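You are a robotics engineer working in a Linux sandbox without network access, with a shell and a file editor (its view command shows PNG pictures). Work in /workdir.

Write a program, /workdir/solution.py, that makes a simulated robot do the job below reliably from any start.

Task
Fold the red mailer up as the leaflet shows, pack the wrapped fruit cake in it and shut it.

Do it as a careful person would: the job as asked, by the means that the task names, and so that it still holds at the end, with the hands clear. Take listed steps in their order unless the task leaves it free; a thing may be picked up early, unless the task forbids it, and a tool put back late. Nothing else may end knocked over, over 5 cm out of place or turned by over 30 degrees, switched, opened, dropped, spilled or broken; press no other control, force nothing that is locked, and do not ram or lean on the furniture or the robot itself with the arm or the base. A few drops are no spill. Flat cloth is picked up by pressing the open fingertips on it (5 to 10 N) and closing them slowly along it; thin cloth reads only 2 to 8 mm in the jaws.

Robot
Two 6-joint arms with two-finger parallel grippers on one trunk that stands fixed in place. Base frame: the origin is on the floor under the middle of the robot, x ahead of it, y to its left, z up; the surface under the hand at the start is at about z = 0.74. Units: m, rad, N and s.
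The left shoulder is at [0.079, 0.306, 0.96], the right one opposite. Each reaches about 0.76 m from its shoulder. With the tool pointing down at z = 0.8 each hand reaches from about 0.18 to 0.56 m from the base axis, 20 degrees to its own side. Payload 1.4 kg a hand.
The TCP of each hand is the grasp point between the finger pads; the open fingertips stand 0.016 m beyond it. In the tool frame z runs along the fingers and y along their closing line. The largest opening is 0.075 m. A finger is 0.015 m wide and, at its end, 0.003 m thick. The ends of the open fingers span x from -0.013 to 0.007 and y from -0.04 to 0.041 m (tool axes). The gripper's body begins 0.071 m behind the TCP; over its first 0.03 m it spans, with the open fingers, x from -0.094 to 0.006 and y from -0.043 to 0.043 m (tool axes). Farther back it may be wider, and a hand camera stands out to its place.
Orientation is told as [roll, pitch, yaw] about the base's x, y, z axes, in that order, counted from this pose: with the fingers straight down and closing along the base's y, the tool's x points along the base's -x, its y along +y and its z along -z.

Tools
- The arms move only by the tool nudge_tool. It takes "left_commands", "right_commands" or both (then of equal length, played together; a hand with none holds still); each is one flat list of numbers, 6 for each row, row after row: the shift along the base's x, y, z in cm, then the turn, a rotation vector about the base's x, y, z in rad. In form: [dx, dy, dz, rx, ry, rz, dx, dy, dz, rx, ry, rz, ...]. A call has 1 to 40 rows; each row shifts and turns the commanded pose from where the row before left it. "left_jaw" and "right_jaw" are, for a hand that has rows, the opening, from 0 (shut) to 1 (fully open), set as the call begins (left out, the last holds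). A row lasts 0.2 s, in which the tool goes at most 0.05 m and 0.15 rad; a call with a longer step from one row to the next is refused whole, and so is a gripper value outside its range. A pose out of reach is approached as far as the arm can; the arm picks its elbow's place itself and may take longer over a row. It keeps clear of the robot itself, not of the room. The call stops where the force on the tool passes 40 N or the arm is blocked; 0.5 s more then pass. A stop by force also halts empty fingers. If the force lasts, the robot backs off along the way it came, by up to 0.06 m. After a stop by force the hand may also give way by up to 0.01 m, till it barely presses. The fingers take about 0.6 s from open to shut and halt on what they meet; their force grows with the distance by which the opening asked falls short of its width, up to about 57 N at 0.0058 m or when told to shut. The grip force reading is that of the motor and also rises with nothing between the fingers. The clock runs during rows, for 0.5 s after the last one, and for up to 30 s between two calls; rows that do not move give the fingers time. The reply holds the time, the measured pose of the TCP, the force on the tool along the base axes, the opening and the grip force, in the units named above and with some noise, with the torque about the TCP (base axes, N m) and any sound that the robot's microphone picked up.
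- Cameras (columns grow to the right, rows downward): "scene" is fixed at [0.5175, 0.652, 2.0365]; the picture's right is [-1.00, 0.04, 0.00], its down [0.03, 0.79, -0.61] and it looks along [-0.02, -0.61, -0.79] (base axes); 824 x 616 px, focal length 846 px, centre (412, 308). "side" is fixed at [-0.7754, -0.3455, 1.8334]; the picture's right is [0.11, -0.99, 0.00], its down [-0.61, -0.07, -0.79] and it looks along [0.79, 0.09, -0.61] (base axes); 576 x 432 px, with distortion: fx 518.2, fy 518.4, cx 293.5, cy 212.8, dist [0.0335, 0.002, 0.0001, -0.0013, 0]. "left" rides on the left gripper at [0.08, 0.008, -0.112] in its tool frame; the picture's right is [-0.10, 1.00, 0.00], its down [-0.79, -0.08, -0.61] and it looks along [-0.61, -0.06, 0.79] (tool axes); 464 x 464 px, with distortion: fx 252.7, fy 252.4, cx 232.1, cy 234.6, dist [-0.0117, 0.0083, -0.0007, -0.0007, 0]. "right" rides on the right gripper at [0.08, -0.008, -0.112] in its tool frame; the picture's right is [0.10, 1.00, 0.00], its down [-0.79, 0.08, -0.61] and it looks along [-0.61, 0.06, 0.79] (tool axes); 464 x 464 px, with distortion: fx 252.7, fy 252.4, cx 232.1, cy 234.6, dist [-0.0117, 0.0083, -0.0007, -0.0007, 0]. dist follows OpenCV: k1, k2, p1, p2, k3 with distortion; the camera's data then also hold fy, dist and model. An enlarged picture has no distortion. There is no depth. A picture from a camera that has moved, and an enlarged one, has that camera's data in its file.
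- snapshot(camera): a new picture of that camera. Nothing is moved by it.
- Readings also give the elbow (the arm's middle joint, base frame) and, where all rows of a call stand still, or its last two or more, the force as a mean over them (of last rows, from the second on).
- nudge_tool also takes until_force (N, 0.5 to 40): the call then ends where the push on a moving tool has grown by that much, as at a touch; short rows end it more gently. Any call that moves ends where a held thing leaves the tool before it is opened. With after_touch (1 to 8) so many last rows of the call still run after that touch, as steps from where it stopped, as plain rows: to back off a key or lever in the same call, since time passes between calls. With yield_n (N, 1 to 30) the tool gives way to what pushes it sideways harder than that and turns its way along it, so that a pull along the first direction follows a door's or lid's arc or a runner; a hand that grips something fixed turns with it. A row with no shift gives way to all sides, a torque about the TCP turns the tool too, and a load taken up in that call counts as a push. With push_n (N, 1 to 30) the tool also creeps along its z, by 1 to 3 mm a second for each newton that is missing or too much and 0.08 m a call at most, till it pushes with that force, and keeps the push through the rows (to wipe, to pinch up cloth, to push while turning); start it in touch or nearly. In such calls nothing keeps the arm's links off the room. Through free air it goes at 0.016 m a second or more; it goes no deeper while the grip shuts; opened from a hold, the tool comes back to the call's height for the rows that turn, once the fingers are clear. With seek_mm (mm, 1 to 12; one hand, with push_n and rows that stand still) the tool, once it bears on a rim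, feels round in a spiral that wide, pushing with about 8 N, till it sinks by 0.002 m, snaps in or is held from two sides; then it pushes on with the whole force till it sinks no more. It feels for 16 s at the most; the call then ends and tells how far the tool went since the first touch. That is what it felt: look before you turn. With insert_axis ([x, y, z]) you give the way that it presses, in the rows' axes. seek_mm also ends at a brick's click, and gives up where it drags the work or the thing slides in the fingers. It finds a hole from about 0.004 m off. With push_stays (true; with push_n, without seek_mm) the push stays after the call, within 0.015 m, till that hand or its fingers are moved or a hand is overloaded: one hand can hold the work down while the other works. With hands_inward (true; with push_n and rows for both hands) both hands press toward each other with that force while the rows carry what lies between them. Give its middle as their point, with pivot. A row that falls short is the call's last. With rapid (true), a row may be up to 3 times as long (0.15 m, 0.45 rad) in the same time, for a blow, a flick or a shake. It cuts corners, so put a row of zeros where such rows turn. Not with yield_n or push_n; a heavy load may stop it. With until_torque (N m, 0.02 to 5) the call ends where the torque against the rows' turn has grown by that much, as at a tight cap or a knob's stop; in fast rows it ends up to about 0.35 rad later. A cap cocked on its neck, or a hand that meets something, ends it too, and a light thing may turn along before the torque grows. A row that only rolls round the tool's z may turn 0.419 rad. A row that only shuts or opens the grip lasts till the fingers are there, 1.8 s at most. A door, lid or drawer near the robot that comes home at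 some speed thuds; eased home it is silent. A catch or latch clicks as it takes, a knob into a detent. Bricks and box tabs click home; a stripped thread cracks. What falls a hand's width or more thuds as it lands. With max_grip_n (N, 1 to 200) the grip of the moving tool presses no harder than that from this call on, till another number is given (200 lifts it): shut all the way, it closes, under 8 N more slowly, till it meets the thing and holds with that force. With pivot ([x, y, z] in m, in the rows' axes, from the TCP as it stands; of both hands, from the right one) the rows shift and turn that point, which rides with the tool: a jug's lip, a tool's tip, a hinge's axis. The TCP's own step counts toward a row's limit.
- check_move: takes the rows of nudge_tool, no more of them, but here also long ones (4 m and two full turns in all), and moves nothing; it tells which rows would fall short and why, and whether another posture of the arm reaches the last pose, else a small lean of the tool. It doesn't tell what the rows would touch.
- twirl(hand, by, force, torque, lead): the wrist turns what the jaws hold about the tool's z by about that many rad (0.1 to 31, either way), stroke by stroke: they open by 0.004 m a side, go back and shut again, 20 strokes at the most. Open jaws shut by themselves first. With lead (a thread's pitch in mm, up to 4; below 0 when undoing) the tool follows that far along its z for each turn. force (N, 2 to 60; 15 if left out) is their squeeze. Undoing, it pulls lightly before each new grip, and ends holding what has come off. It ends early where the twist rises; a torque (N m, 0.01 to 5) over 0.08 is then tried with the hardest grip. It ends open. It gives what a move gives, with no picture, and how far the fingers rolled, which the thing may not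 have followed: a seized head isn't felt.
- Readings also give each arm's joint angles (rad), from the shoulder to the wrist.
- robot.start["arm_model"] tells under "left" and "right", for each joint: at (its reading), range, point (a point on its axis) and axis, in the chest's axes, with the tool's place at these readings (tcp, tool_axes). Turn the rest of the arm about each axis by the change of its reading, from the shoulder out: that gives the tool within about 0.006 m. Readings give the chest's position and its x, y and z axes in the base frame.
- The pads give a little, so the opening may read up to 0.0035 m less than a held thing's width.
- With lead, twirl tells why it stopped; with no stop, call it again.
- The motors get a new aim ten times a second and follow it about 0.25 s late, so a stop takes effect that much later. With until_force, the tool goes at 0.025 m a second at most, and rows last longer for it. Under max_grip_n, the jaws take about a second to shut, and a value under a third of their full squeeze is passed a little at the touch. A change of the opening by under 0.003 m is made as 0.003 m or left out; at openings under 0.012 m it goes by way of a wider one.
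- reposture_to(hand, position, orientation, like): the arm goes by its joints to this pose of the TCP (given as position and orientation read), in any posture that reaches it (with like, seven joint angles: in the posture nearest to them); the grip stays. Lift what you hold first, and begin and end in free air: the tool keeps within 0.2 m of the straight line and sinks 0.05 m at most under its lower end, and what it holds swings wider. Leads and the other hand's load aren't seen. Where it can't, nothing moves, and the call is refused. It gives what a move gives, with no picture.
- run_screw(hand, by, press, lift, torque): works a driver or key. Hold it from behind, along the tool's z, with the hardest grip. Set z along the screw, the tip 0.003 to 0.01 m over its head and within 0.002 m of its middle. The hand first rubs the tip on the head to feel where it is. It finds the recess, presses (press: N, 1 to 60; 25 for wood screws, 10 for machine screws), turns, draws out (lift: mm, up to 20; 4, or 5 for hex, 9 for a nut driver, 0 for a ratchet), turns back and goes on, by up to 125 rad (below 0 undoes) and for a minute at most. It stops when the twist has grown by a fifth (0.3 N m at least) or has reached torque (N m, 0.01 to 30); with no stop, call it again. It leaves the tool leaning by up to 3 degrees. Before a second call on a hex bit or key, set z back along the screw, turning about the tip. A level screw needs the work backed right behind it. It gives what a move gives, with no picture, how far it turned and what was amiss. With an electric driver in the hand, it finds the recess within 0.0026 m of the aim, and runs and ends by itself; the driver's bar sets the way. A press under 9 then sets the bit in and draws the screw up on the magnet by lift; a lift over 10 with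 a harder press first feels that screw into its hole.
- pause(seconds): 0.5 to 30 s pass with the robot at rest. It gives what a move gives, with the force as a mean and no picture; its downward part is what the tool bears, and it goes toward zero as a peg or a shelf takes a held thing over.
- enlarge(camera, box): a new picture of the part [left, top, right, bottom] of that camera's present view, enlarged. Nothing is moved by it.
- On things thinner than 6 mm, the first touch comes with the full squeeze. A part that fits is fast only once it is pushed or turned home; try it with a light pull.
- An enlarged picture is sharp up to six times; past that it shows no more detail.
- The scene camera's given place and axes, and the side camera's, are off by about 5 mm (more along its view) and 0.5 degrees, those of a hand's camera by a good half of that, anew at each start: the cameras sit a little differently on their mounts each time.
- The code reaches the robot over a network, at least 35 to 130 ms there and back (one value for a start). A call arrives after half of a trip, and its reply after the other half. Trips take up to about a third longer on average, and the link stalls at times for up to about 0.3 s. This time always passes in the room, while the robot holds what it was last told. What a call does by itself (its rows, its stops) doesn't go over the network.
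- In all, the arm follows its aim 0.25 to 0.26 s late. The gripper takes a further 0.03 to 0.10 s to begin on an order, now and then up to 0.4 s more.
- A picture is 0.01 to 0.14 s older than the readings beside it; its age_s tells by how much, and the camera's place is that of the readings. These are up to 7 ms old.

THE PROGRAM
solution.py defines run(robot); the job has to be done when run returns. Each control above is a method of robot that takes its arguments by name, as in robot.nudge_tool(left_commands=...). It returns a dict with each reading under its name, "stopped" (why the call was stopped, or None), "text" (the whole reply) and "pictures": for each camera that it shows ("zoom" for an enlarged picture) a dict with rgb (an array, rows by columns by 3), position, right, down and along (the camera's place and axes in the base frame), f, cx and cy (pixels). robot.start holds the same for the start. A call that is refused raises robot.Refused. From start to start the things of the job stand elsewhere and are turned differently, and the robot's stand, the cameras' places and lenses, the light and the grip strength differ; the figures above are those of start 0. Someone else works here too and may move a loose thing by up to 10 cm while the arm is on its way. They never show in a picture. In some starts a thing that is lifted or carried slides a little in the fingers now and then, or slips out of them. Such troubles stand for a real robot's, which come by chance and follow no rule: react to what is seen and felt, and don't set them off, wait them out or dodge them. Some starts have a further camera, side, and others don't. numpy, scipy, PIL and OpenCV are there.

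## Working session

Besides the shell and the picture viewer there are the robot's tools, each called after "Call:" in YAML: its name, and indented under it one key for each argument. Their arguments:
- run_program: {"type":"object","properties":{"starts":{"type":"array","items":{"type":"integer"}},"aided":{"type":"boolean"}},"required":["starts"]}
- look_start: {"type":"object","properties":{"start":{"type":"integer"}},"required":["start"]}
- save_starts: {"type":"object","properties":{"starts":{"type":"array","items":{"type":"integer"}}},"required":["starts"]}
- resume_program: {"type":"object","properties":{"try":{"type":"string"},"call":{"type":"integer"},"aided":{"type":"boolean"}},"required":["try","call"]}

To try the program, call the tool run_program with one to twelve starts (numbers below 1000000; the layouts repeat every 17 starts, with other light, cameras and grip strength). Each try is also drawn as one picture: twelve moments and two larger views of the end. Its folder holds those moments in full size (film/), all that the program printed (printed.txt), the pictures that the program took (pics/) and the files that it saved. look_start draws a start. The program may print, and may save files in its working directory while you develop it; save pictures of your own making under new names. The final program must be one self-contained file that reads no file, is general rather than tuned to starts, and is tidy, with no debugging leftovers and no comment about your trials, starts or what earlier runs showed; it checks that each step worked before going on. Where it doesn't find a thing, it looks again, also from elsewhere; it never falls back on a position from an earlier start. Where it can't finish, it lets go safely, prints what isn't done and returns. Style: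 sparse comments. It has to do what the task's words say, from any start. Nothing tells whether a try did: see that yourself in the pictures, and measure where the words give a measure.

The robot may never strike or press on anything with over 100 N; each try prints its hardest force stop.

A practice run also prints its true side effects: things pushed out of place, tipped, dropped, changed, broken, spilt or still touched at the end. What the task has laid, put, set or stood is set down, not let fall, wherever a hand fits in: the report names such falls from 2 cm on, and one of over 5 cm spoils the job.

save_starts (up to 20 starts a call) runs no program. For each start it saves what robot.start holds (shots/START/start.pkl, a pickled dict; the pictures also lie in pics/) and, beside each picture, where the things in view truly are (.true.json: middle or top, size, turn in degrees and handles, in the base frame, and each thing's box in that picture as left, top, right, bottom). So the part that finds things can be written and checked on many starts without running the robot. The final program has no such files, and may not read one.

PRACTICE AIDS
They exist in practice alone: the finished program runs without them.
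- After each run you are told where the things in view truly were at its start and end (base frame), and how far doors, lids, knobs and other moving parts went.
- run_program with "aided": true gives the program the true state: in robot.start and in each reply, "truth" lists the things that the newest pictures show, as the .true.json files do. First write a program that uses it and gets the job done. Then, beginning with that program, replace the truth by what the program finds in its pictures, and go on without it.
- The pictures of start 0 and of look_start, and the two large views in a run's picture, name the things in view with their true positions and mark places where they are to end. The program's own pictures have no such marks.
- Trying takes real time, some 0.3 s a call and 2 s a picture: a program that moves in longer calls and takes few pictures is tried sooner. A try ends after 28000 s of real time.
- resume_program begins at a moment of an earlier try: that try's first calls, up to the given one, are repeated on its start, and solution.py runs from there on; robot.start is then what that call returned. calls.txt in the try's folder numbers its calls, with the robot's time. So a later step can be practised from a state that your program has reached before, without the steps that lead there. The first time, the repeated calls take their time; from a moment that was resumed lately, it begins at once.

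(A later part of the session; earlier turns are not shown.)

```bash
cd /workdir && cat f1.py
```

```text
def sole(R, opening=0.0):
    """How far the lowest corner of the fingertips lies below their middle."""
    return 6 * abs(R[2, 0]) + (opening / 2 + 3) * abs(R[2, 1])


def blend(x, knots, axes):
    """Tool axes part way along a list of them."""
    place = np.interp(x, knots, range(len(knots)))
    i = min(int(place), len(knots) - 2)
    return rot((place - i) * rotvec(axes[i + 1] @ axes[i].T)) @ axes[i]


def normal(panel, angles):
    return placement(panel, angles)[0][:, 2]


def press(rig, side, point, R, force):
    """Comes down on the card with shut fingers and keeps leaning on it."""
    point = point + sole(R) * Z
    rig.go(side, (point + 12 * Z, R))
    rig.go(side, (point - 3.5 * Z, R), step=4, hold=1, tag='touch')
    rig.go(side, (point - force / 7 * Z, R, -force * Z), hold=1, tag='press')
    if rig.tip(side)[0][2] < point[2] - 16:
        raise Trouble('a finger slid off the card')


def release(rig, side, height=110):
    point, R, _ = rig.aim[side]
    rig.go(side, (point + 5 * Z, R), (point + 18 * Z, R), (np.r_[point[:2], height], R))


def hold_flat(rig, side):
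    R = hand(side, 170, 8)
    rig.go(side, (at(side, 0, 205, 100), R), (on('floor', at(side, 0, 205, 20), rig.angles), R), jaws=0)
    press(rig, side, at(side, 0, 205, CARD), R, 22)


def inside(side):
    return hand(side, 180, 24, 180)


def hold_floor(rig, side):
    R = inside(side)
    rig.go(side, (at(side, -45, 130, 170), R), (at(side, -35, 62, 110), R), (at(side, -22, 62, 45), R), jaws=0)
    press(rig, side, at(side, -10, 62, CARD), R, 12)


def leave_floor(rig, side):
    point, R, _ = rig.aim[side]
    rig.go(side, (point + 5 * Z, R), (point + (-10, 0, 45), R), (point + (-25, 0, 110), R), (at(side, -45, 130, 170), R))


def hold_rim(rig, side):
    R = hand(side, 180, 34, 100)
    rig.go(side, (at(side, -30, 190, 170), R), (at(side, -20, 150, 130), R), (at(side, 0, 112, 90), R), jaws=0)
    press(rig, side, at(side, 0, 103, 66.5), R, 24)


def leave_rim(rig, side):
    point, R, _ = rig.aim[side]
    rig.go(side, (point, R), (point + 8 * Z, R), (at(side, 0, 112, 90), R), (at(side, -20, 150, 130), R), (at(side, -30, 190, 170), R))


def take_front(rig, side, y, lean=0, force=35):
    """Grips the standing front wall by its faces."""
    R = turn(Y, rig.angles['front'] - 90) @ hand(side, 90, lean)
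    grip, above = (on('front', at(side, -61.5 - reach, y, 1.5), rig.angles) for reach in (24, 85))
    rig.go(side, (above + 50 * Z, R), (above, R), jaws=32)
    rig.go(side, (grip, R), hold=1)
    rig.grip(side, 0, force)
    if not 0.5 < rig.opening(side) < 6:
        raise Trouble('the front wall is not in the fingers')
    return grip, R


def let_go(rig, side, opening=28, lift=75):
    point, R, _ = rig.aim[side]
    rig.go(side, (point, R))
    rig.grip(side, opening)
    rig.go(side, (point - lift * R[:, 2], R), tag='let go')


def on_front(side, angle, force=4.2):
    """A fingertip on the free edge of the front wall, later on its outside."""
    angles = {'front': angle}
    along, _, square = placement('front', angles)[0].T
    if angle < 90:
        point = on('front', at(side, -124, 78, 0), angles) - (np.interp(angle, [30, 70], [-1, 4]), 0, np.interp(angle, [30, 70], [20, 14]))
    else:
        point = on('front', at(side, -112, 78, -4), angles)
    R = turn(Y, np.interp(angle, [30, 70], [-20, 0])) @ hand(side, 90, 25)
    return point, R, force * (square + along * np.interp(angle, [15, 70], [1.8, 0]))


def fold_front_wall(rig, side, top):
    """Lifts the wall by the corner that juts over the table's edge, and bends it far past upright."""
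    first = max(rig.angles['front'], 0)
    start, R, _ = on_front(side, first, 0)
    holding = hand(-side, 180, 25)
    rig.move({-side: [(at(side, 20, 15, 70), holding)], side: [(at(side, -135, 88, 100), R)]}, jaws=0)
    press(rig, -side, at(side, 20, 15, CARD), holding, 22)
    rig.go(side, (start + at(side, -14, 6, 40), R))
    rig.go(side, (start + at(side, -12, 6, 0), R), (start, R, (7 if first < 20 else 1) * X), step=10, hold=1, tag='edge')
    angles = np.r_[np.linspace(3, 60, 16), np.linspace(70, top, 12)]
    rig.go(side, *[on_front(side, a, np.interp(a, [120, 156], [4.2, 7.5])) for a in angles if a > first], tag='arc')
    rig.wait(10)
    rig.go(side, *[on_front(side, a, f) for a, f in ((148, 3), (140, 2), (125, 1.5), (110, 1), (95, 0), (80, 0))], tag='off')
    rig.move({s: [(rig.aim[s][0] + 5 * Z, None), (np.r_[rig.aim[s][0][:2], 110], None)] for s in SIDES}, tag='front done')


def behind_lid(side, angle, moment=1.0, x=None):
    """A fingertip on the outside of the lid, bending the back wall to this angle."""
    x = x or np.interp(angle, [20, 80, 95, 112], [280, 262, 258, 232])
    angles = {'back': angle, 'lid': min(moment, 1) * np.interp(x, [124, 260], [0, 11])}
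    point = on('lid', at(side, x, 55, np.interp(angle, [20, 80, 112], [-20, -14, -3])), angles)
    axes = [hand(side, *way) for way in ((218, 56, 133), (160, 50, 115), (105, 14, 70), (120, 10, 150))]
    return point, blend(angle, [50, 90, 115, 145], axes), moment * 270 / (x - 61.5) * normal('lid', angles)


def beside_lid(side, angle, y=175):
    point, R, _ = behind_lid(side, angle, 0)
    return at(side, point[0], y, point[2]), R


def break_back_crease(rig, side):
    """One hand pins the back wall, the other swings the floor up by the front wall; let down again, the lid stands off the table."""
    grip, R = take_front(rig, side, 50, 25)
    pinning, hinge, foot = hand(-side, 90, 26, 120), np.array([61.5, 0, 1.5]), np.array([-61.5, 0, 1.5])
    rig.go(-side, (at(-side, 95, 75, 110), pinning), jaws=0)
    press(rig, -side, at(-side, 95, 55, CARD), pinning, 24)

    def swung(angle, strain=0.0):
        floor, wall = turn(Y, angle), turn(Y, min(angle, 22))
        return hinge + floor @ (foot - hinge) + wall @ (grip - foot), wall @ R, 3 * strain * floor[:, 2]

    rig.go(side, *[swung(a, 1) for a in np.linspace(6, 68, 9)], step=20, tag='swung')
    rig.wait(9)
    rig.go(side, *[swung(a) for a in (58, 47, 36)], step=20, tag='eased')
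    rig.go(-side, (None, None), (rig.aim[-side][0] + 20 * Z, None), (at(-side, 85, 130, 150), pinning), tag='released')
    rig.go(side, *[swung(a) for a in (26, 15, 6, 0)], step=15, tag='lowered')
    let_go(rig, side, JAWS, 120)


def crease_back_wall(rig, side, top):
    start = min(rig.angles['back'] - 6, 75)
    hold_flat(rig, -side)
    rig.go(side, (at(side, 60, 215, 190), hand(side, 170, 40, 120)), beside_lid(side, start), jaws=0)
    rig.go(side, behind_lid(side, start, 0), tag='under')
    rig.go(side, *[behind_lid(side, a, np.interp(a, [start, 100], [0, 1])) for a in np.linspace(start, 122, 10)], tag='arc')
    slide = [behind_lid(side, 122, 0.8, x) for x in (200, 170, 140, 113)]
    rig.go(side, *slide, step=15, tag='slid')
    rig.go(side, *[behind_lid(side, a, np.interp(a, [122, 156], [0.9, 1.45]), 113) for a in np.linspace(126, top, 6)], tag='pressed')
    rig.wait(10)
    rig.go(side, *[behind_lid(side, a, 0.6, 113) for a in (top - 8, 136, 128)], *slide[::-1],
           *[behind_lid(side, a, np.interp(a, [90, 140], [0, 1])) for a in (122, 114, 106, 100, 94, 88, 82, 78)], tag='off')
    rig.go(side, beside_lid(side, 78, 190))
    release(rig, -side)


def on_ear(side, wall, angles, angle, moment=1.0):
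    """A fingertip on the outside of an ear, bending it to this angle. The back ear is pushed low, or its wall would give."""
    ear = (f'{wall} ear', side)
    angles = {**angles, ear: angle}
    if wall == 'back':
        R = blend(angle, [0, 70, 140], [hand(side, 200, 54, 108), hand(side, 208, 54, 118), hand(side, 222, 54, 138)])
        x, y = np.interp(angle, [40, 100], [73.5, 93.5]), np.interp(angle, [40, 100], [148, 141])
    else:
        angles[wall] += moment * np.interp(angle, [95, 145], [max(90 - angles[wall], 6), 0])
        R, x, y = hand(side, 242, 12, 125), np.interp(angle, [50, 110], [-88, -95.5]), 142
    return on(ear, at(side, x, y, -4), angles), R, moment * 2.3 * normal(ear, angles)


def fold_ear(rig, side, wall, edge, top):
    """A side panel that may jut over the table's edge is never pressed."""
    (hold_flat if side == edge else hold_floor)(rig, -side)
    start, R, _ = on_ear(side, wall, rig.angles, 0, 0)
    if wall == 'back':
        start = start + 32 * X
        way = [at(side, 30, 195, 110), at(side, start[0], 178, 70), at(side, start[0], 165, 25), start]
    else:
        start = start - 36 * X
        way = [np.r_[start[:2], 100], start]
    rig.go(side, *[(point, R) for point in way], jaws=0, tag='at ear')
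    rig.go(side, *[on_ear(side, wall, rig.angles, a, np.interp(a, [-10, 10], [0, 1])) for a in np.linspace(-10, top, 14)], tag='ear')
    rig.wait(10)
    path = [on_ear(side, wall, rig.angles, a, np.interp(a, [85, top], [0, 1])) for a in np.linspace(top - 10, 75, 6)]
    point, R, _ = path[-1]
    rig.go(side, *path, (point - 75 * R[:, 2], R), tag='off')
    (release if side == edge else leave_floor)(rig, -side)


def hold_upright(rig, side, y, lean, force):
    """Grips the front wall, sets it upright and presses the mailer down by it."""
    grip, R = take_front(rig, side, y, lean, 200)
    foot, upright = np.array([-61.5, 0, 1.5]), turn(Y, 90 - rig.angles['front'])
    grip, R = foot + upright @ (grip - foot), upright @ R
    rig.go(side, (grip, R, -force * Z), tag='upright')
    return grip, R


def crease_side(rig, side, top=64):
    """Rolls the mailer over the foot of a side wall, so that the table bends that wall up."""
    grip, R = hold_upright(rig, side, 68, -12, 4)
    hinge = at(side, 0, 108.2, 0)

    def rolled(angle, moment):
        roll = turn(X, -side * angle)
        point = hinge + roll @ (grip - hinge)
        return point, roll @ R, np.r_[0, 0, -4, push(-4 * Z, hinge - point)[3] - side * 0.17 * moment, 0, 0]

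    rig.go(side, *[rolled(a, 1) for a in np.linspace(8, top, 8)], tag='rolled')
    rig.wait(8)
    rig.go(side, *[rolled(a, a > 40) for a in np.linspace(top - 8, 0, 8)], (grip, R), tag='back')
    let_go(rig, side)


def over_wall(side):
    """The inner fingertip's way up a side panel and over the wall's top, with the force it needs."""
    for a in (25, 35, 47, 60, 75, 88):
        c, s, _ = heading(a)
        yield at(side, -8, 108 + 125 * c + np.interp(a, [25, 35, 60], [14, 0, 4]), 125 * s - 20), 1.3 * (a > 30) * at(side, 0, -1, c)
    for a in (0, 20, 40, 60, 80, 100, 115):
        c, s, _ = heading(a)
        yield at(side, -8, 106 - 41 * s + 3 * c, 66 + 41 * c + 3 * s), 3.7 * at(side, 0, -c, -s)


def square_back_wall(rig, side):
    """Folding the ears has opened the wall; while it leans, they stand too high for the inner wall to pass."""
    start = min(rig.angles['back'] - 10, 68)
    rig.go(side, (at(side, 0, 210, 190), hand(side, 170, 40, 120)), beside_lid(side, start), behind_lid(side, start, 0), jaws=0, tag='behind')
    rig.go(side, *[behind_lid(side, a, 0.3) for a in (72, 84, 94)], hold=8, tag='squared')
    rig.go(side, behind_lid(side, 85, 0), step=8)
    rig.go(side, behind_lid(side, 72, 0), beside_lid(side, 72, 190), (at(side, 0, 230, 190), hand(side, 170, 40, 120)), tag='off')


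def seat_tabs(rig, side):
    """Squeezes the double wall, then strokes it downward with a light grip until the tabs click into their slots."""
    R, before = inside(side), rig.clicks
    rig.go(side, (at(side, -8, 104, 19), R), jaws=0, hold=4, tag='squeeze'); st(rig, side)
    width = rig.opening(side)
    for tighter in (0.3, 0.8, 0, 1.3):
        rig.go(side, (at(side, -8, 105, 20), R), jaws=14, hold=3, tag='open'); st(rig, side)
        rig.grip(side, width - tighter); rig.say('again', [side]); st(rig, side)
        rig.go(side, (at(side, -8, 105, 11), R, -6 * Z), step=2, hold=2, tag='slide'); st(rig, side)
        if rig.clicks >= before + 2:
            return


def roll_side(rig, side):
    """Raises a side wall, rolls its inner wall over the ears and presses the tabs home."""
    grip, held = hold_upright(rig, -side, 62, 28, 12)
    square_back_wall(rig, side)
    R, half, path = inside(side), at(side, 0, 25.5, 0), []
    for i, (point, force) in enumerate(over_wall(side)):
        lean = turn(X, -side * np.interp(i, [2, 6], [25, 0]))
        path.append((point + lean @ half, lean @ R, push(force, -lean @ half)))
    rig.go(side, (np.r_[path[0][0][:2], 150], path[0][1]), path[0], jaws=48, tag='outside')
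    rig.go(side, *path[1:], step=20, tag='roll')
    for opening, z in ((44, 35), (37, 22), (29, 17)):
        rig.go(side, (at(side, -8, 110.5 - opening / 2, z), R), jaws=opening, tag='close')
    rig.go(-side, (grip, held), tag='eased')
    seat_tabs(rig, side)
    rig.go(side, (at(side, -8, 105, 12), R), (at(side, -8, 105, 85), R), jaws=26, tag='up')
    rig.grip(side, 0, hold=2)
    press(rig, side, at(side, -8, 103, 66.5), R, 22)
    rig.go(side, (None, None), (at(side, -8, 105, 90), R), (at(side, -25, 105, 120), R), (at(side, -45, 150, 170), R), tag='pressed')
    let_go(rig, -side)


def on_wing(side, angles, angle, moment=1.0):
    """A fingertip on the outside of a lid wing, bending it to this angle."""
    wing = ('wing', side)
    angles = {**angles, wing: angle, 'lid': angles['lid'] + 8 * moment * heading(angle)[0]}
    R = blend(angle, [0, 70], [hand(side, 228, 42, 122), hand(side, 232, 34, 122)])
    return on(wing, at(side, 180, 139, -5), angles), R, moment * 3.5 * normal(wing, angles)


def fold_wing(rig, side, top):
    grip, held = take_front(rig, -side, 45, 25)
    rig.go(-side, (grip, held, -8 * Z), tag='holding')
    start, R, _ = on_wing(side, rig.angles, 0, 0)
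    rig.go(side, (at(side, 10, 190, 140), R), (at(side, start[0] + 10, 172, 122), R), (start + 11 * X, R), jaws=0, tag='at wing')
    rig.go(side, *[on_wing(side, rig.angles, a, min(1, a / 12)) for a in np.linspace(0, top, 12)], tag='wing')
    rig.wait(8)
    path = [on_wing(side, rig.angles, a, np.interp(a, [85, top], [0, 1])) for a in np.linspace(top - 10, 70, 6)]
    rig.go(side, *path, (at(side, -20, 190, 150), None), tag='off')
    let_go(rig, -side)


def on_flap_edge(side, lid, flap, strain=0.0):
    """The tuck flap's free edge between the fingers."""
    angles = {'back': 90, 'lid': lid, 'flap': flap}
    into, across = -at(side, *heading(18)), -side * Z
    R = placement('flap', angles)[0] @ np.c_[np.cross(across, into), across, into]
    return on('flap', at(side, 268, 55, 1.5), angles), R, strain * np.r_[-3.6 * normal('lid', angles), -0.2 * Y]


def crease_flap(rig, side, top):
    hold_rim(rig, -side)
    grip, R, _ = on_flap_edge(side, rig.angles['lid'], max(rig.angles['flap'], 20))
    rig.go(side, (at(side, -20, 130, 250), R), (grip - 45 * R[:, 2], R), jaws=64, tag='over flap')
    rig.go(side, (grip, R), hold=1)
    rig.grip(side, 0, 35)
    if not 0.5 < rig.opening(side) < 8:
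        raise Trouble('the tuck flap is not in the fingers')
    rig.go(side, *[on_flap_edge(side, *way) for way in ((-5, 50, 0.6), (-12, 75, 1), (-24, 95, 1), (-36, top, 1))], hold=2, tag='creased')
    rig.wait(5)
    back = ((-27, 100, 0.6), (-15, 80, 0.2), (0, 62, -0.3), (12, 60, -0.3), (0, 60, 0))
    rig.go(side, *[on_flap_edge(side, *way) for way in back], step=20, tag='relaxed')
    rig.grip(side, 50)
    grip, R, _ = rig.aim[side]
    rig.go(side, (grip - 55 * R[:, 2], R), tag='let go')
    leave_rim(rig, -side)


def on_lid(side, angle, moment=1.0):
    """A fingertip on the outside of the lid."""
    angles = {'back': 90, 'lid': angle}
    point = on('lid', at(side, 226, -15, np.interp(angle, [0, 30], [-15, -4.5])), angles)
    return point, hand(side, 90, 32, 130), moment * 2.8 * normal('lid', angles)


def crease_lid(rig, side):
    hold_rim(rig, -side)
    first = rig.angles['lid'] - 5
    start, R, _ = on_lid(side, first, 0)
    rig.go(side, (at(side, 20, 20, 255), R), (np.r_[start[:2] - (10, 0), 228], R), (start, R), jaws=0, tag='behind')
    rig.go(side, *[on_lid(side, a, np.clip(a / 10, 0, 1)) for a in np.linspace(first + 5, 85, 14)], step=25, tag='lid')
    rig.wait(8)
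    rig.go(side, *[on_lid(side, a, 0) for a in (75, 60, 45, 35)], step=15, tag='eased')
    rig.go(side, (rig.aim[side][0] + 50 * Z, None))
    leave_rim(rig, -side)


def on_flap(side, lid, flap, strain=0.85, reach=31):
    """A fingertip on the outside of the tuck flap, with the force that holds flap and lid at these angles."""
    angles = {'back': 90, 'lid': lid, 'flap': flap}
    along, _, square = placement('flap', angles)[0].T
    bend = 5 * (flap - 57) / reach
    pull = (7 * (lid - 46) - bend * (reach + 119 * heading(flap)[0])) / 119
    return on('flap', at(side, 243.6 + reach, -15, -4.5), angles), hand(side, 90, 32, 130), strain * (bend * square + pull * along)


def tuck_flap(rig, side):
    """Bends the flap in behind the front wall, then presses the lid down."""
    hold_rim(rig, -side)
    start, R, _ = on_flap(side, rig.angles['lid'], rig.angles['flap'], 0)
    rig.go(side, (start + at(side, -8, 40, 80), R), (start + (-8, 0, 30), R), (start + (-4, 0, 10), R), jaws=0)
    rig.go(side, (start, R), step=15, tag='on flap')
    spot, held, down = rig.aim[-side]
    for way in ((60, 70), (64, 80), (61, 90), (57, 100), (57, 108), (64, 108), (72, 105)):
        point, R, force = on_flap(side, *way)
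        rig.move({side: [(point, R, force)], -side: [(spot, held, down[:3] - 0.5 * force[0] * X)]}, step=6, hold=1, tag=str(way))
    rig.move({side: [(point + (-3, 0, 0), R), (point + (-16, 0, 6), R)], -side: [(spot, held, down)]}, step=5, tag='eased')
    rig.go(side, ((-75, 0, 135), R), tag='off')
    rig.go(side, ((-35, 0, 135), R), ((-45, 0, 74), R, -2 * Z), step=10, tag='down')
    leave_rim(rig, -side)
    rig.go(side, ((-48, 0, 69), R, -8 * Z), step=5, tag='shut')
    rig.wait(10)
    rig.go(side, ((-48, 0, 74), R), ((-48, 0, 87), R), step=2, tag='eased')
    rig.go(side, (at(side, -70, 60, 160), R), tag='up')
```

```bash
cd /workdir && cat j1.py && cat dev.py && cat x1.py && cat b.sh
```

```text
LOST = 0.3


class Job:
    """Takes the leaflet's steps in their order, and looks after each whether it worked."""

    def __init__(self, robot):
        self.rig = Hands(robot, robot.start)
        self.eyes = Eyes(robot, self.rig)
        self.pose = self.cake = self.first_cake = self.room = self.views = None
        self.packed = False

    def withdraw(self):
        """Brings the hands to their ready poses, first the one that is farther over."""
        rig = self.rig
        rig.set_frame(np.clip(self.pose, (375, -130, -8), (430, 95, 8)))
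        for side in sorted(SIDES, key=lambda s: s * rig.aim[s][0][1]):
            rig.go(side, ready(side, self.packed))
        return self.eyes.views_from({s: ready(s, self.packed) for s in SIDES})

    def back_off(self):
        """Frees both hands after a mishap."""
        rig = self.rig
        for side in SIDES:
            if rig.opening(side) > 0.5:
                with suppress(Trouble):
                    rig.grip(side, min(rig.opening(side) + 20, JAWS))
        for side in sorted(SIDES, key=lambda s: -rig.aim[s][0][2]):
            if rig.aim[side][0][2] < 200:
                with suppress(Trouble):
                    point, R, _ = rig.aim[side]
                    rig.go(side, (point - 50 * R[:, 2] + 10 * Z, R), step=15)
                with suppress(Trouble):
                    point = rig.aim[side][0]
                    rig.go(side, (np.r_[point[:2], max(point[2], 130)], None), step=15, hold=3)

    def look(self, outcome={}):
        """Finds the mailer and its folds anew, and makes its frame that of the hands."""
        rig, views = self.rig, self.withdraw()
        for pose in (behind, before):
            views += self.eyes.views_from({s: pose(s) for s in SIDES})
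            rig.move({s: [ready(s, self.packed)] for s in SIDES})
        doubt, pose, angles = find_mailer(views, self.pose, rig.angles, outcome)
        if doubt > LOST:
            doubt, pose, angles = find_mailer(self.eyes.overview(), self.pose, rig.angles, outcome, 260)
            self.withdraw()
        if doubt > LOST:
            raise Trouble('the mailer was lost from sight')
        self.pose, rig.angles, self.views = pose, angles, views
        seen = None if self.packed else find_cake(views, self.cake, (120, 120))
        if seen is not None and np.linalg.norm((seen - self.cake)[:2]) > 15:
            self.cake = seen
        rig.set_frame(self.pose)

    def look_for_cake(self, views):
        for pictures in (lambda: views, self.eyes.overview, lambda: self.eyes.circle((620, 50))):
            seen = find_cake(pictures(), (550, 0, 0), (300, 500))
            if seen is not None:
                self.cake = seen
                return
        raise Trouble('the cake was not found')

    def holds_cake(self):
        """Whether the last look showed the cake lying along the mailer's floor."""
        seen = find_cake(self.views, self.pose + (0, 0, 90), (33, 33))
        if seen is None:
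            return False
        corners = (level(placed(CAKE_OUTLINE, seen)[0] - self.pose[:2], 0) @ turn(Z, self.pose[2]))[:, :2]
        return bool((np.abs(corners) < (68, 108)).all())

    def map_room(self):
        eyes = self.eyes
        self.room = Room(*table_votes(eyes.views, eyes.poses[0]), eyes.poses[0], self.first_cake)

    def reach_cake(self, ways):
        """Comes over the cake until it is seen to lie still; tells the first hand and way that are in reach, or None."""
        rig, sides = self.rig, SIDES
        for attempt in range(6):
            rig.set_frame(self.cake)
            side, path = next(((s, path) for s, path in ways() if s in sides and rig.reaches(s, *path)), (None, None))
            if not side:
                if attempt:
                    rig.go(sides[0], over(rig.aim[sides[0]][:2], 70))
                return None
            if not attempt:
                stand_aside(rig, -side)
                rig.go(side, over(path[0], 85), jaws=JAWS)
            sides, seen = [side], find_cake(self.eyes.views_from({side: path[0]}), self.cake, (110, 110))
            if seen is None:
                rig.go(side, over(path[0], 85))
                self.look_for_cake(self.withdraw())
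                raise Trouble('the cake was not where it had been')
            seen = aligned(seen, self.cake)
            still, self.cake = np.abs(seen - self.cake).max() < 4, seen
            if still:
                rig.set_frame(self.cake)
                return side, path[1:]
        raise Trouble('the cake does not lie still')

    def park_cake(self, needed, later):
        rig = self.rig
        packer, goal = self.room.parking(self.cake, needed, later, {s: rig.arms[s].points[0] for s in SIDES})
        found = self.reach_cake(lambda: [*grasps((packer, -packer), CAKE_GRASPS[2:]), *rakes(rig)])
        if not found:
            raise Trouble('the cake lies out of reach')
        side, path = found
        if len(path) > 1:
            rake_cake(rig, side, path)
            self.look_for_cake(self.withdraw())
        else:
            grip_cake(rig, side, *path)
            self.cake = shift_cake(rig, side, *path, self.cake, goal)

    def pack_cake(self):
        rig = self.rig
        side = LEFT if ((self.cake - self.pose) @ heading(self.pose[2] + 90)) > 0 else RIGHT
        found = self.reach_cake(lambda: grasps([side], CAKE_GRASPS[:4]))
        if not found:
            tray = self.room.needed(self.pose, {'pack': self.pose})
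            return self.park_cake(tray, tray)
        grip_cake(rig, side, *found[1])
        rig.set_frame(self.pose)
        lay_cake(rig, side)

    def succeeds(self, action, *arguments):
        try:
            action(*arguments)
            return True
        except Trouble as trouble:
            print(f'Trying again: {trouble}')
            self.back_off()
            return False

    def try_to(self, action, *arguments, outcome={}):
        self.succeeds(action, *arguments)
        if not any(self.succeeds(self.look, outcome) for _ in range(3)):
            raise Trouble('the mailer could not be seen')

    def in_the_way(self, needed):
        return not self.packed and needed(placed(CAKE_OUTLINE, self.cake)).min() < 10

    def slide(self, goal):
        route = self.room.route(self.pose, goal)
        self.pose = carry(self.rig, route) if self.rig.angles['front'] > 60 else drag(self.rig, self.room, route)

    def arrange(self, stage):
        """Gets the cake out of the way and the mailer to where the stage needs it."""
        room = self.room
        for _ in range(12):
            if room.suits(stage, self.pose) and not self.in_the_way(room.needed(self.pose, {stage: self.pose})):
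                return
            needed = room.needed(self.pose, {name: room.goals[name] for name in (['edge', 'flat'] if stage == 'edge' else [stage])})
            if self.in_the_way(needed):
                self.try_to(self.park_cake, needed, room.needed(room.home, {'work': room.home}))
            else:
                self.try_to(self.slide, room.goals[stage])
        raise Trouble('the mailer and the cake could not be put in place')

    def fold(self, what, stage, least, outcome, action, *arguments):
        """Repeats an action until the folds that it is to make are seen to stand."""
        for _ in range(4):
            if all(self.rig.angles[name] >= angle for name, angle in least.items()):
                return
            if stage:
                self.arrange(stage)
            self.try_to(action, self.rig, *arguments, outcome=outcome)
        if any(self.rig.angles[name] < angle for name, angle in least.items()):
            raise Trouble(f'{what} would not stay folded')

    def set_out(self):
        eyes = self.eyes
        eyes.survey()
        self.pose = eyes.poses[0]
        self.look_for_cake(eyes.views)
        self.first_cake = self.cake
        self.map_room()
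        self.withdraw()
        self.arrange('edge')
        eyes.study(self.pose, self.room.home)
        self.pose = eyes.poses[-1]
        self.map_room()
        self.look()

    def raise_ends(self):
        edge = self.room.edge
        self.fold('the front wall', 'edge', {'front': 72}, {'front': 84, ('front ear', LEFT): -5, ('front ear', RIGHT): -5}, fold_front_wall, edge, 156)
        self.fold('the back wall', 'flat', {'back': 22}, {'back': 31, 'front': 78}, break_back_crease, self.room.near)
        self.fold('the back wall', None, {'back': 72}, {'back': 88, ('back ear', LEFT): -13, ('back ear', RIGHT): -13}, crease_back_wall, edge, 150)

    def turn_in_ears(self):
        for wall in ('back', 'front'):
            for side in SIDES:
                ear = f'{wall} ear', side
                self.fold('an ear', 'work', {ear: 60}, {ear: 87, wall: 72}, fold_ear, side, wall, self.room.edge, 160 if wall == 'back' else 155)

    def lock_sides(self):
        sides = self.room.edge, -self.room.edge
        for side in sides:
            self.fold('a side wall', 'work', {('outer', side): 22}, {('outer', side): 33, 'front': 83}, crease_side, side)
        for side in sides:
            locked = {('outer', side): 90, ('rim', side): 81, ('inner', side): 98, ('front ear', side): 90, ('back ear', side): 90, 'front': 89, 'back': 89}
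            self.fold('a side wall', 'work', {('outer', side): 82}, locked, roll_side, side)

    def pack(self):
        for _ in range(7):
            self.try_to(self.pack_cake)
            self.packed = self.holds_cake()
            if self.packed:
                return
        raise Trouble('the cake could not be packed')

    def shut(self):
        side = self.room.near
        for s in SIDES:
            self.fold('a lid wing', 'work', {('wing', s): 80}, {('wing', s): 90}, fold_wing, s, 152)
        self.fold('the tuck flap', 'work', {'flap': 50}, {'flap': 62, 'lid': -4}, crease_flap, side, 114)
        self.fold('the lid', None, {'lid': 35}, {'lid': 50}, crease_lid, side)
        self.fold('the lid', None, {'lid': 85, 'flap': 80}, {'lid': 90, 'flap': 90}, tuck_flap, side)


def run(robot):
    job = Job(robot)
    steps = [('finding the mailer and the cake', job.set_out), ('raising the front and back wall', job.raise_ends),
             ('turning in the ears', job.turn_in_ears), ('locking the side walls', job.lock_sides),
             ('packing the cake', job.pack), ('shutting the lid', job.shut)]
    try:
        while steps:
            steps[0][1]()
            steps.pop(0)
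        print('The cake is packed and the mailer is shut.')
    except (Trouble, robot.Refused) as trouble:
        job.back_off()
        print(f'Stopped, as {trouble}. Not done: {", ".join(name for name, _ in steps)}.')


import pickle, os, time, builtins
VERBOSE=False
def print(*a):
    builtins.print(*a,file=open('log.txt','a'))
    if VERBOSE or str(a[0]).startswith(('Trying','GAVE','DONE','Stopped','The cake')): builtins.print(*[str(x)[:150] for x in a],'#%d'%T.calls)
TN={'front wall':'front','back wall':'back','lid':'lid','tuck flap':'flap'}
for _s in SIDES:
    for _a,_b in (('front ear','front ear'),('back ear','back ear'),('outer wall','outer'),('wall top','rim'),('inner wall','inner'),('lid wing','wing')): TN[NAME[_s]+' '+_a]=(_b,_s)
def sn(k): return k[:2] if isinstance(k,str) else 'RL'[k[1]>0]+(k[0][0]+'e' if 'ear' in k[0] else k[0][0])
def f1(v): return '['+' '.join('%.1f'%x for x in v)+']'
def f0(v): return '['+' '.join('%d'%round(x) for x in v)+']'
class T:
    start=None; ang={}; shown={}; box=None; cake=None; gauge=None; log=[]; marks=[]; calls=0; tilt=0; ctilt=0; cz=0
def note(reply):
    for t in reply.get('truth',[]):
        if t['name']=='red mailer': T.box=np.r_[np.array(t['centre'][:2])*1000,t['yaw']+90]; T.tilt=t['tilt']
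        elif 'cake' in t['name']: T.cake=np.r_[np.array(t['centre'][:2])*1000,t['yaw']]; T.ctilt=t['tilt']; T.cz=t['centre'][2]*1000-740
        elif t['name'][11:] in TN: T.ang[TN[t['name'][11:]]]=t['now']
def mine(p):
    a,b=T.gauge; return np.r_[b[:2]+turn(Z,b[2]-a[2])[:2,:2]@(p-a)[:2],p[2]+b[2]-a[2]]
def wrap(d,m=360): return np.r_[d[:2],(d[2]+m/2)%m-m/2]
class Spy:
    def __init__(s,robot): s.r=robot; s.start=robot.start; s.Refused=robot.Refused; note(s.start)
    def __getattr__(s,name):
        def call(**k):
            r=getattr(s.r,name)(**k); T.calls+=1; note(r); return r
        return call
_Hands=Hands
class Hands(_Hands):
    def move(s,paths,tag=None,**k):
        try: _Hands.move(s,paths,**k)
        except Trouble as e:
            s.say('TROUBLE %s %s'%(tag,e),paths); raise
        if tag: s.say(tag,paths)
        elif s.extra(): print('  ',s.extra())
    def extra(s):
        return ''.join(' <'+l[:150]+'>' for l in s.reply['text'].split('\n') if l and not l.startswith(('t:','left_','right_','left joints','right joints','chest','stops so','stopped')))
    def say(s,tag,hs=()):
        o='   '+tag
        for h in hs: o+=' %s%s e%s F%s w%.1f'%(NAME[h][0],f0(s.tip(h)[0]),f0(s.tip(h)[0]-s.aim[h][0]),f0(s.axes.T@s.reply.get(NAME[h]+'_mean force',s.read(h,'ft_force'))),s.opening(h))
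        if T.gauge is not None and T.box is not None:
            for nm,p,tl in (('box',T.box,T.tilt),('cake',T.cake,T.ctilt)):
                if np.abs(p-T.shown.get(nm,0)).max()>1.5 or abs(tl-T.shown.get(nm+'t',0))>1:
                    q=mine(p); o+=' %s%s/%d'%(nm,f0(wrap(np.r_[(s.axes.T@(np.r_[q[:2],740]-s.origin))[:2],q[2]-np.degrees(rotvec(s.axes)[2])])),tl); T.shown[nm]=p; T.shown[nm+'t']=tl
        for k,v in T.ang.items():
            if abs(v-T.shown.get(k,0))>1.5: o+=' %s=%d'%(sn(k),round(v)); T.shown[k]=v
        print(o+s.extra())
_Eyes=Eyes
class Eyes(_Eyes):
    def view(s,side):
        pic=s.robot.snapshot(camera=NAME[side])['pictures'][NAME[side]]; H=s.rig
        T.log.append(dict(side=side,pic=dict(pic,rgb=cv2.imencode('.png',pic['rgb'],[cv2.IMWRITE_PNG_COMPRESSION,1])[1]),w=H.opening(side),err=H.arms[side].errors.copy(),box=T.box,cake=T.cake,ang=dict(T.ang),gauge=T.gauge,call=T.calls,ctilt=T.ctilt))
        v=View(pic,H.arms[side],H.opening(side)); v.n=len(T.log)-1; return v
    def sight(s,views):
        n=_Eyes.sight(s,views); T.gauge=None if T.box is None else (T.box,s.poses[-1])
        print('cal %d/%d'%(n,len(views)),*map(f1,s.poses),'true',T.box,'rms %.2f'%np.sqrt(np.mean(calibrate.left**2))); return n
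_find_mailer=find_mailer
def find_mailer(views,pose,angles,outcome,*more):
    t=time.time(); bad,p,a=_find_mailer(views,pose,angles,outcome,*more); T.marks.append(('mailer',[v.n for v in views],pose,dict(angles),outcome,p,a))
    o='look #%d bad %.3f %s'%(T.calls,bad,f0(p))
    if T.gauge is None: print(o,*['%s=%d'%(sn(k),round(a[k])) for k in a if k in outcome or abs(a[k]-angles[k])>3]); return bad,p,a
    e=wrap(p-mine(T.box)); print(o,'err',f1(e),*['%s=%d(%d)'%(sn(k),round(a[k]),round(T.ang.get(k,0))) for k in a if k in outcome or abs(a[k]-T.ang.get(k,0))>5])
    if CHEAT:
        a={k:(T.ang[k] if abs(a[k]-T.ang[k])>3 else a[k]) for k in a}
        if np.abs(e).max()>5: p=p-e; print('   (true pose used)')
        bad=0
    return bad,p,a
_find_cake=find_cake
def find_cake(views,centre,reach):
    p=_find_cake(views,centre,reach); T.marks.append(('cake',[getattr(v,'n',-1) for v in views],centre,reach,p))
    print('   cake',None if p is None else f0(p)+(f1(wrap(p-mine(T.cake),180)) if T.gauge else ''))
    if CHEAT and T.gauge and len(views)==1 and (p is None or np.abs(wrap(p-mine(T.cake),180)).max()>6): p=mine(T.cake); print('   (true cake used)')
    return p
_Job=Job
class Job(_Job):
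    def map_room(s):
        _Job.map_room(s); r=s.room; print('room',r.angle,'%.0f'%r.offset,*map(f0,r.goals.values()))
    def try_to(s,action,*a,**k):
        print('>',action.__name__,*[x for x in a if isinstance(x,int)],'#%d'%T.calls,'t%.0f'%s.rig.reply['t']); s.save()
        if STOP(s,action): raise SystemExit
        _Job.try_to(s,action,*a,**k)
    def save(s):
        T.marks.append(('state',T.calls,dict(pose=s.pose,cake=s.cake,angles=dict(s.rig.angles),packed=s.packed,gauge=T.gauge,err={k:a.errors for k,a in s.rig.arms.items()},sent=dict(s.rig.sent),room={k:getattr(s.room,k) for k in ('angle','offset','edge','home','goals')},field=np.float16(s.room.clear(MAP[...,:2])),truth=(T.box,T.cake,dict(T.ang)),extra={k:v for k,v in s.__dict__.items() if k not in('rig','eyes','room','views')})))
def dump(robot):
    st=T.start or dict(robot.start)
    import resource; print('memory',resource.getrusage(0).ru_maxrss//1000)
    pickle.dump((st,T.log,T.marks),open('log.pkl','wb'))
CHEAT=False
STOP=lambda job,action: False
def resumed(robot,run,call):
    import glob
    st,_,marks=pickle.load(open(glob.glob(f'/workdir/runs/{run}*/log.pkl')[0],'rb')); S=[m[2] for m in marks if m[0]=='state' and m[1]==call][-1]
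    T.start=st; T.calls=call; T.gauge=S['gauge']; job=Job.__new__(Job); spy=Spy(robot)
    if 'truth' in S: T.box,T.cake,T.ang=S['truth']; T.shown=dict(T.ang); note(robot.start)
    rig=job.rig=Hands.__new__(Hands); rig.robot=spy; rig.reply=robot.start; rig.clicks=0; rig.angles=dict(S['angles']); rig.arms={s:Arm(st,s) for s in SIDES}
    for s in SIDES: rig.arms[s].correct(S['err'][s])
    job.eyes=Eyes(spy,rig); job.__dict__.update(S.get('extra',{})); job.pose,job.cake,job.packed=S['pose'],S['cake'],S['packed']
    r=job.room=Room.__new__(Room); r.__dict__.update(S['room']); F=np.float32(S.get('field',np.full(MAP.shape[:2],200.)))
    r.clear=lambda points: ndimage.map_coordinates(F,np.moveaxis(points-CORNER,-1,0)/CELL,order=1,mode='nearest')
    r.costs={'edge':r.edge_cost,'flat':r.work_cost,'work':r.work_cost}; r.goals['flat']=r.home; r.near=LEFT if r.home[1]>-30 else RIGHT
    rig.origin,rig.axes=np.r_[job.pose[:2],TABLE],turn(Z,job.pose[2]); rig.sent=dict(S['sent'])
    rig.aim={}
    for s in SIDES:
        tcp,R=rig.sent[s]; tip,R=rig.arms[s].pose(rig.arms[s].posture(tcp+TIP*R[:,2],R)); rig.aim[s]=(rig.axes.T@(tip-rig.origin),rig.axes.T@R,np.zeros(6))
    return job
def play(robot,job,*parts):
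    try:
        for part in parts: part()
        print('DONE')
    except Trouble as e: print('GAVE UP',e)
    except SystemExit: pass
    except Exception:
        import traceback; print('GAVE UP crash',traceback.format_exc().split('\n')[-2]); print(traceback.format_exc())
    finally:
        try: job.save()
        except Exception: pass
        dump(robot)
def st(M,s):
    a=T.ang; print('      grip %.0f  %.1f %.1f %.1f'%(M.read(s,'grasp_force'),*(a.get((k,s),0) for k in ('outer','rim','inner'))),'tab',f1(on(('inner',s),(32,s*242,1.5),a)))


def run(robot):
    job = Job(Spy(robot))
    play(robot, job, job.set_out, job.raise_ends, job.turn_in_ears, job.lock_sides, job.pack, job.shut)
cat k1.py f1.py p1.py p2.py p3.py f2.py p4.py j1.py dev.py "$@" > solution.py
```

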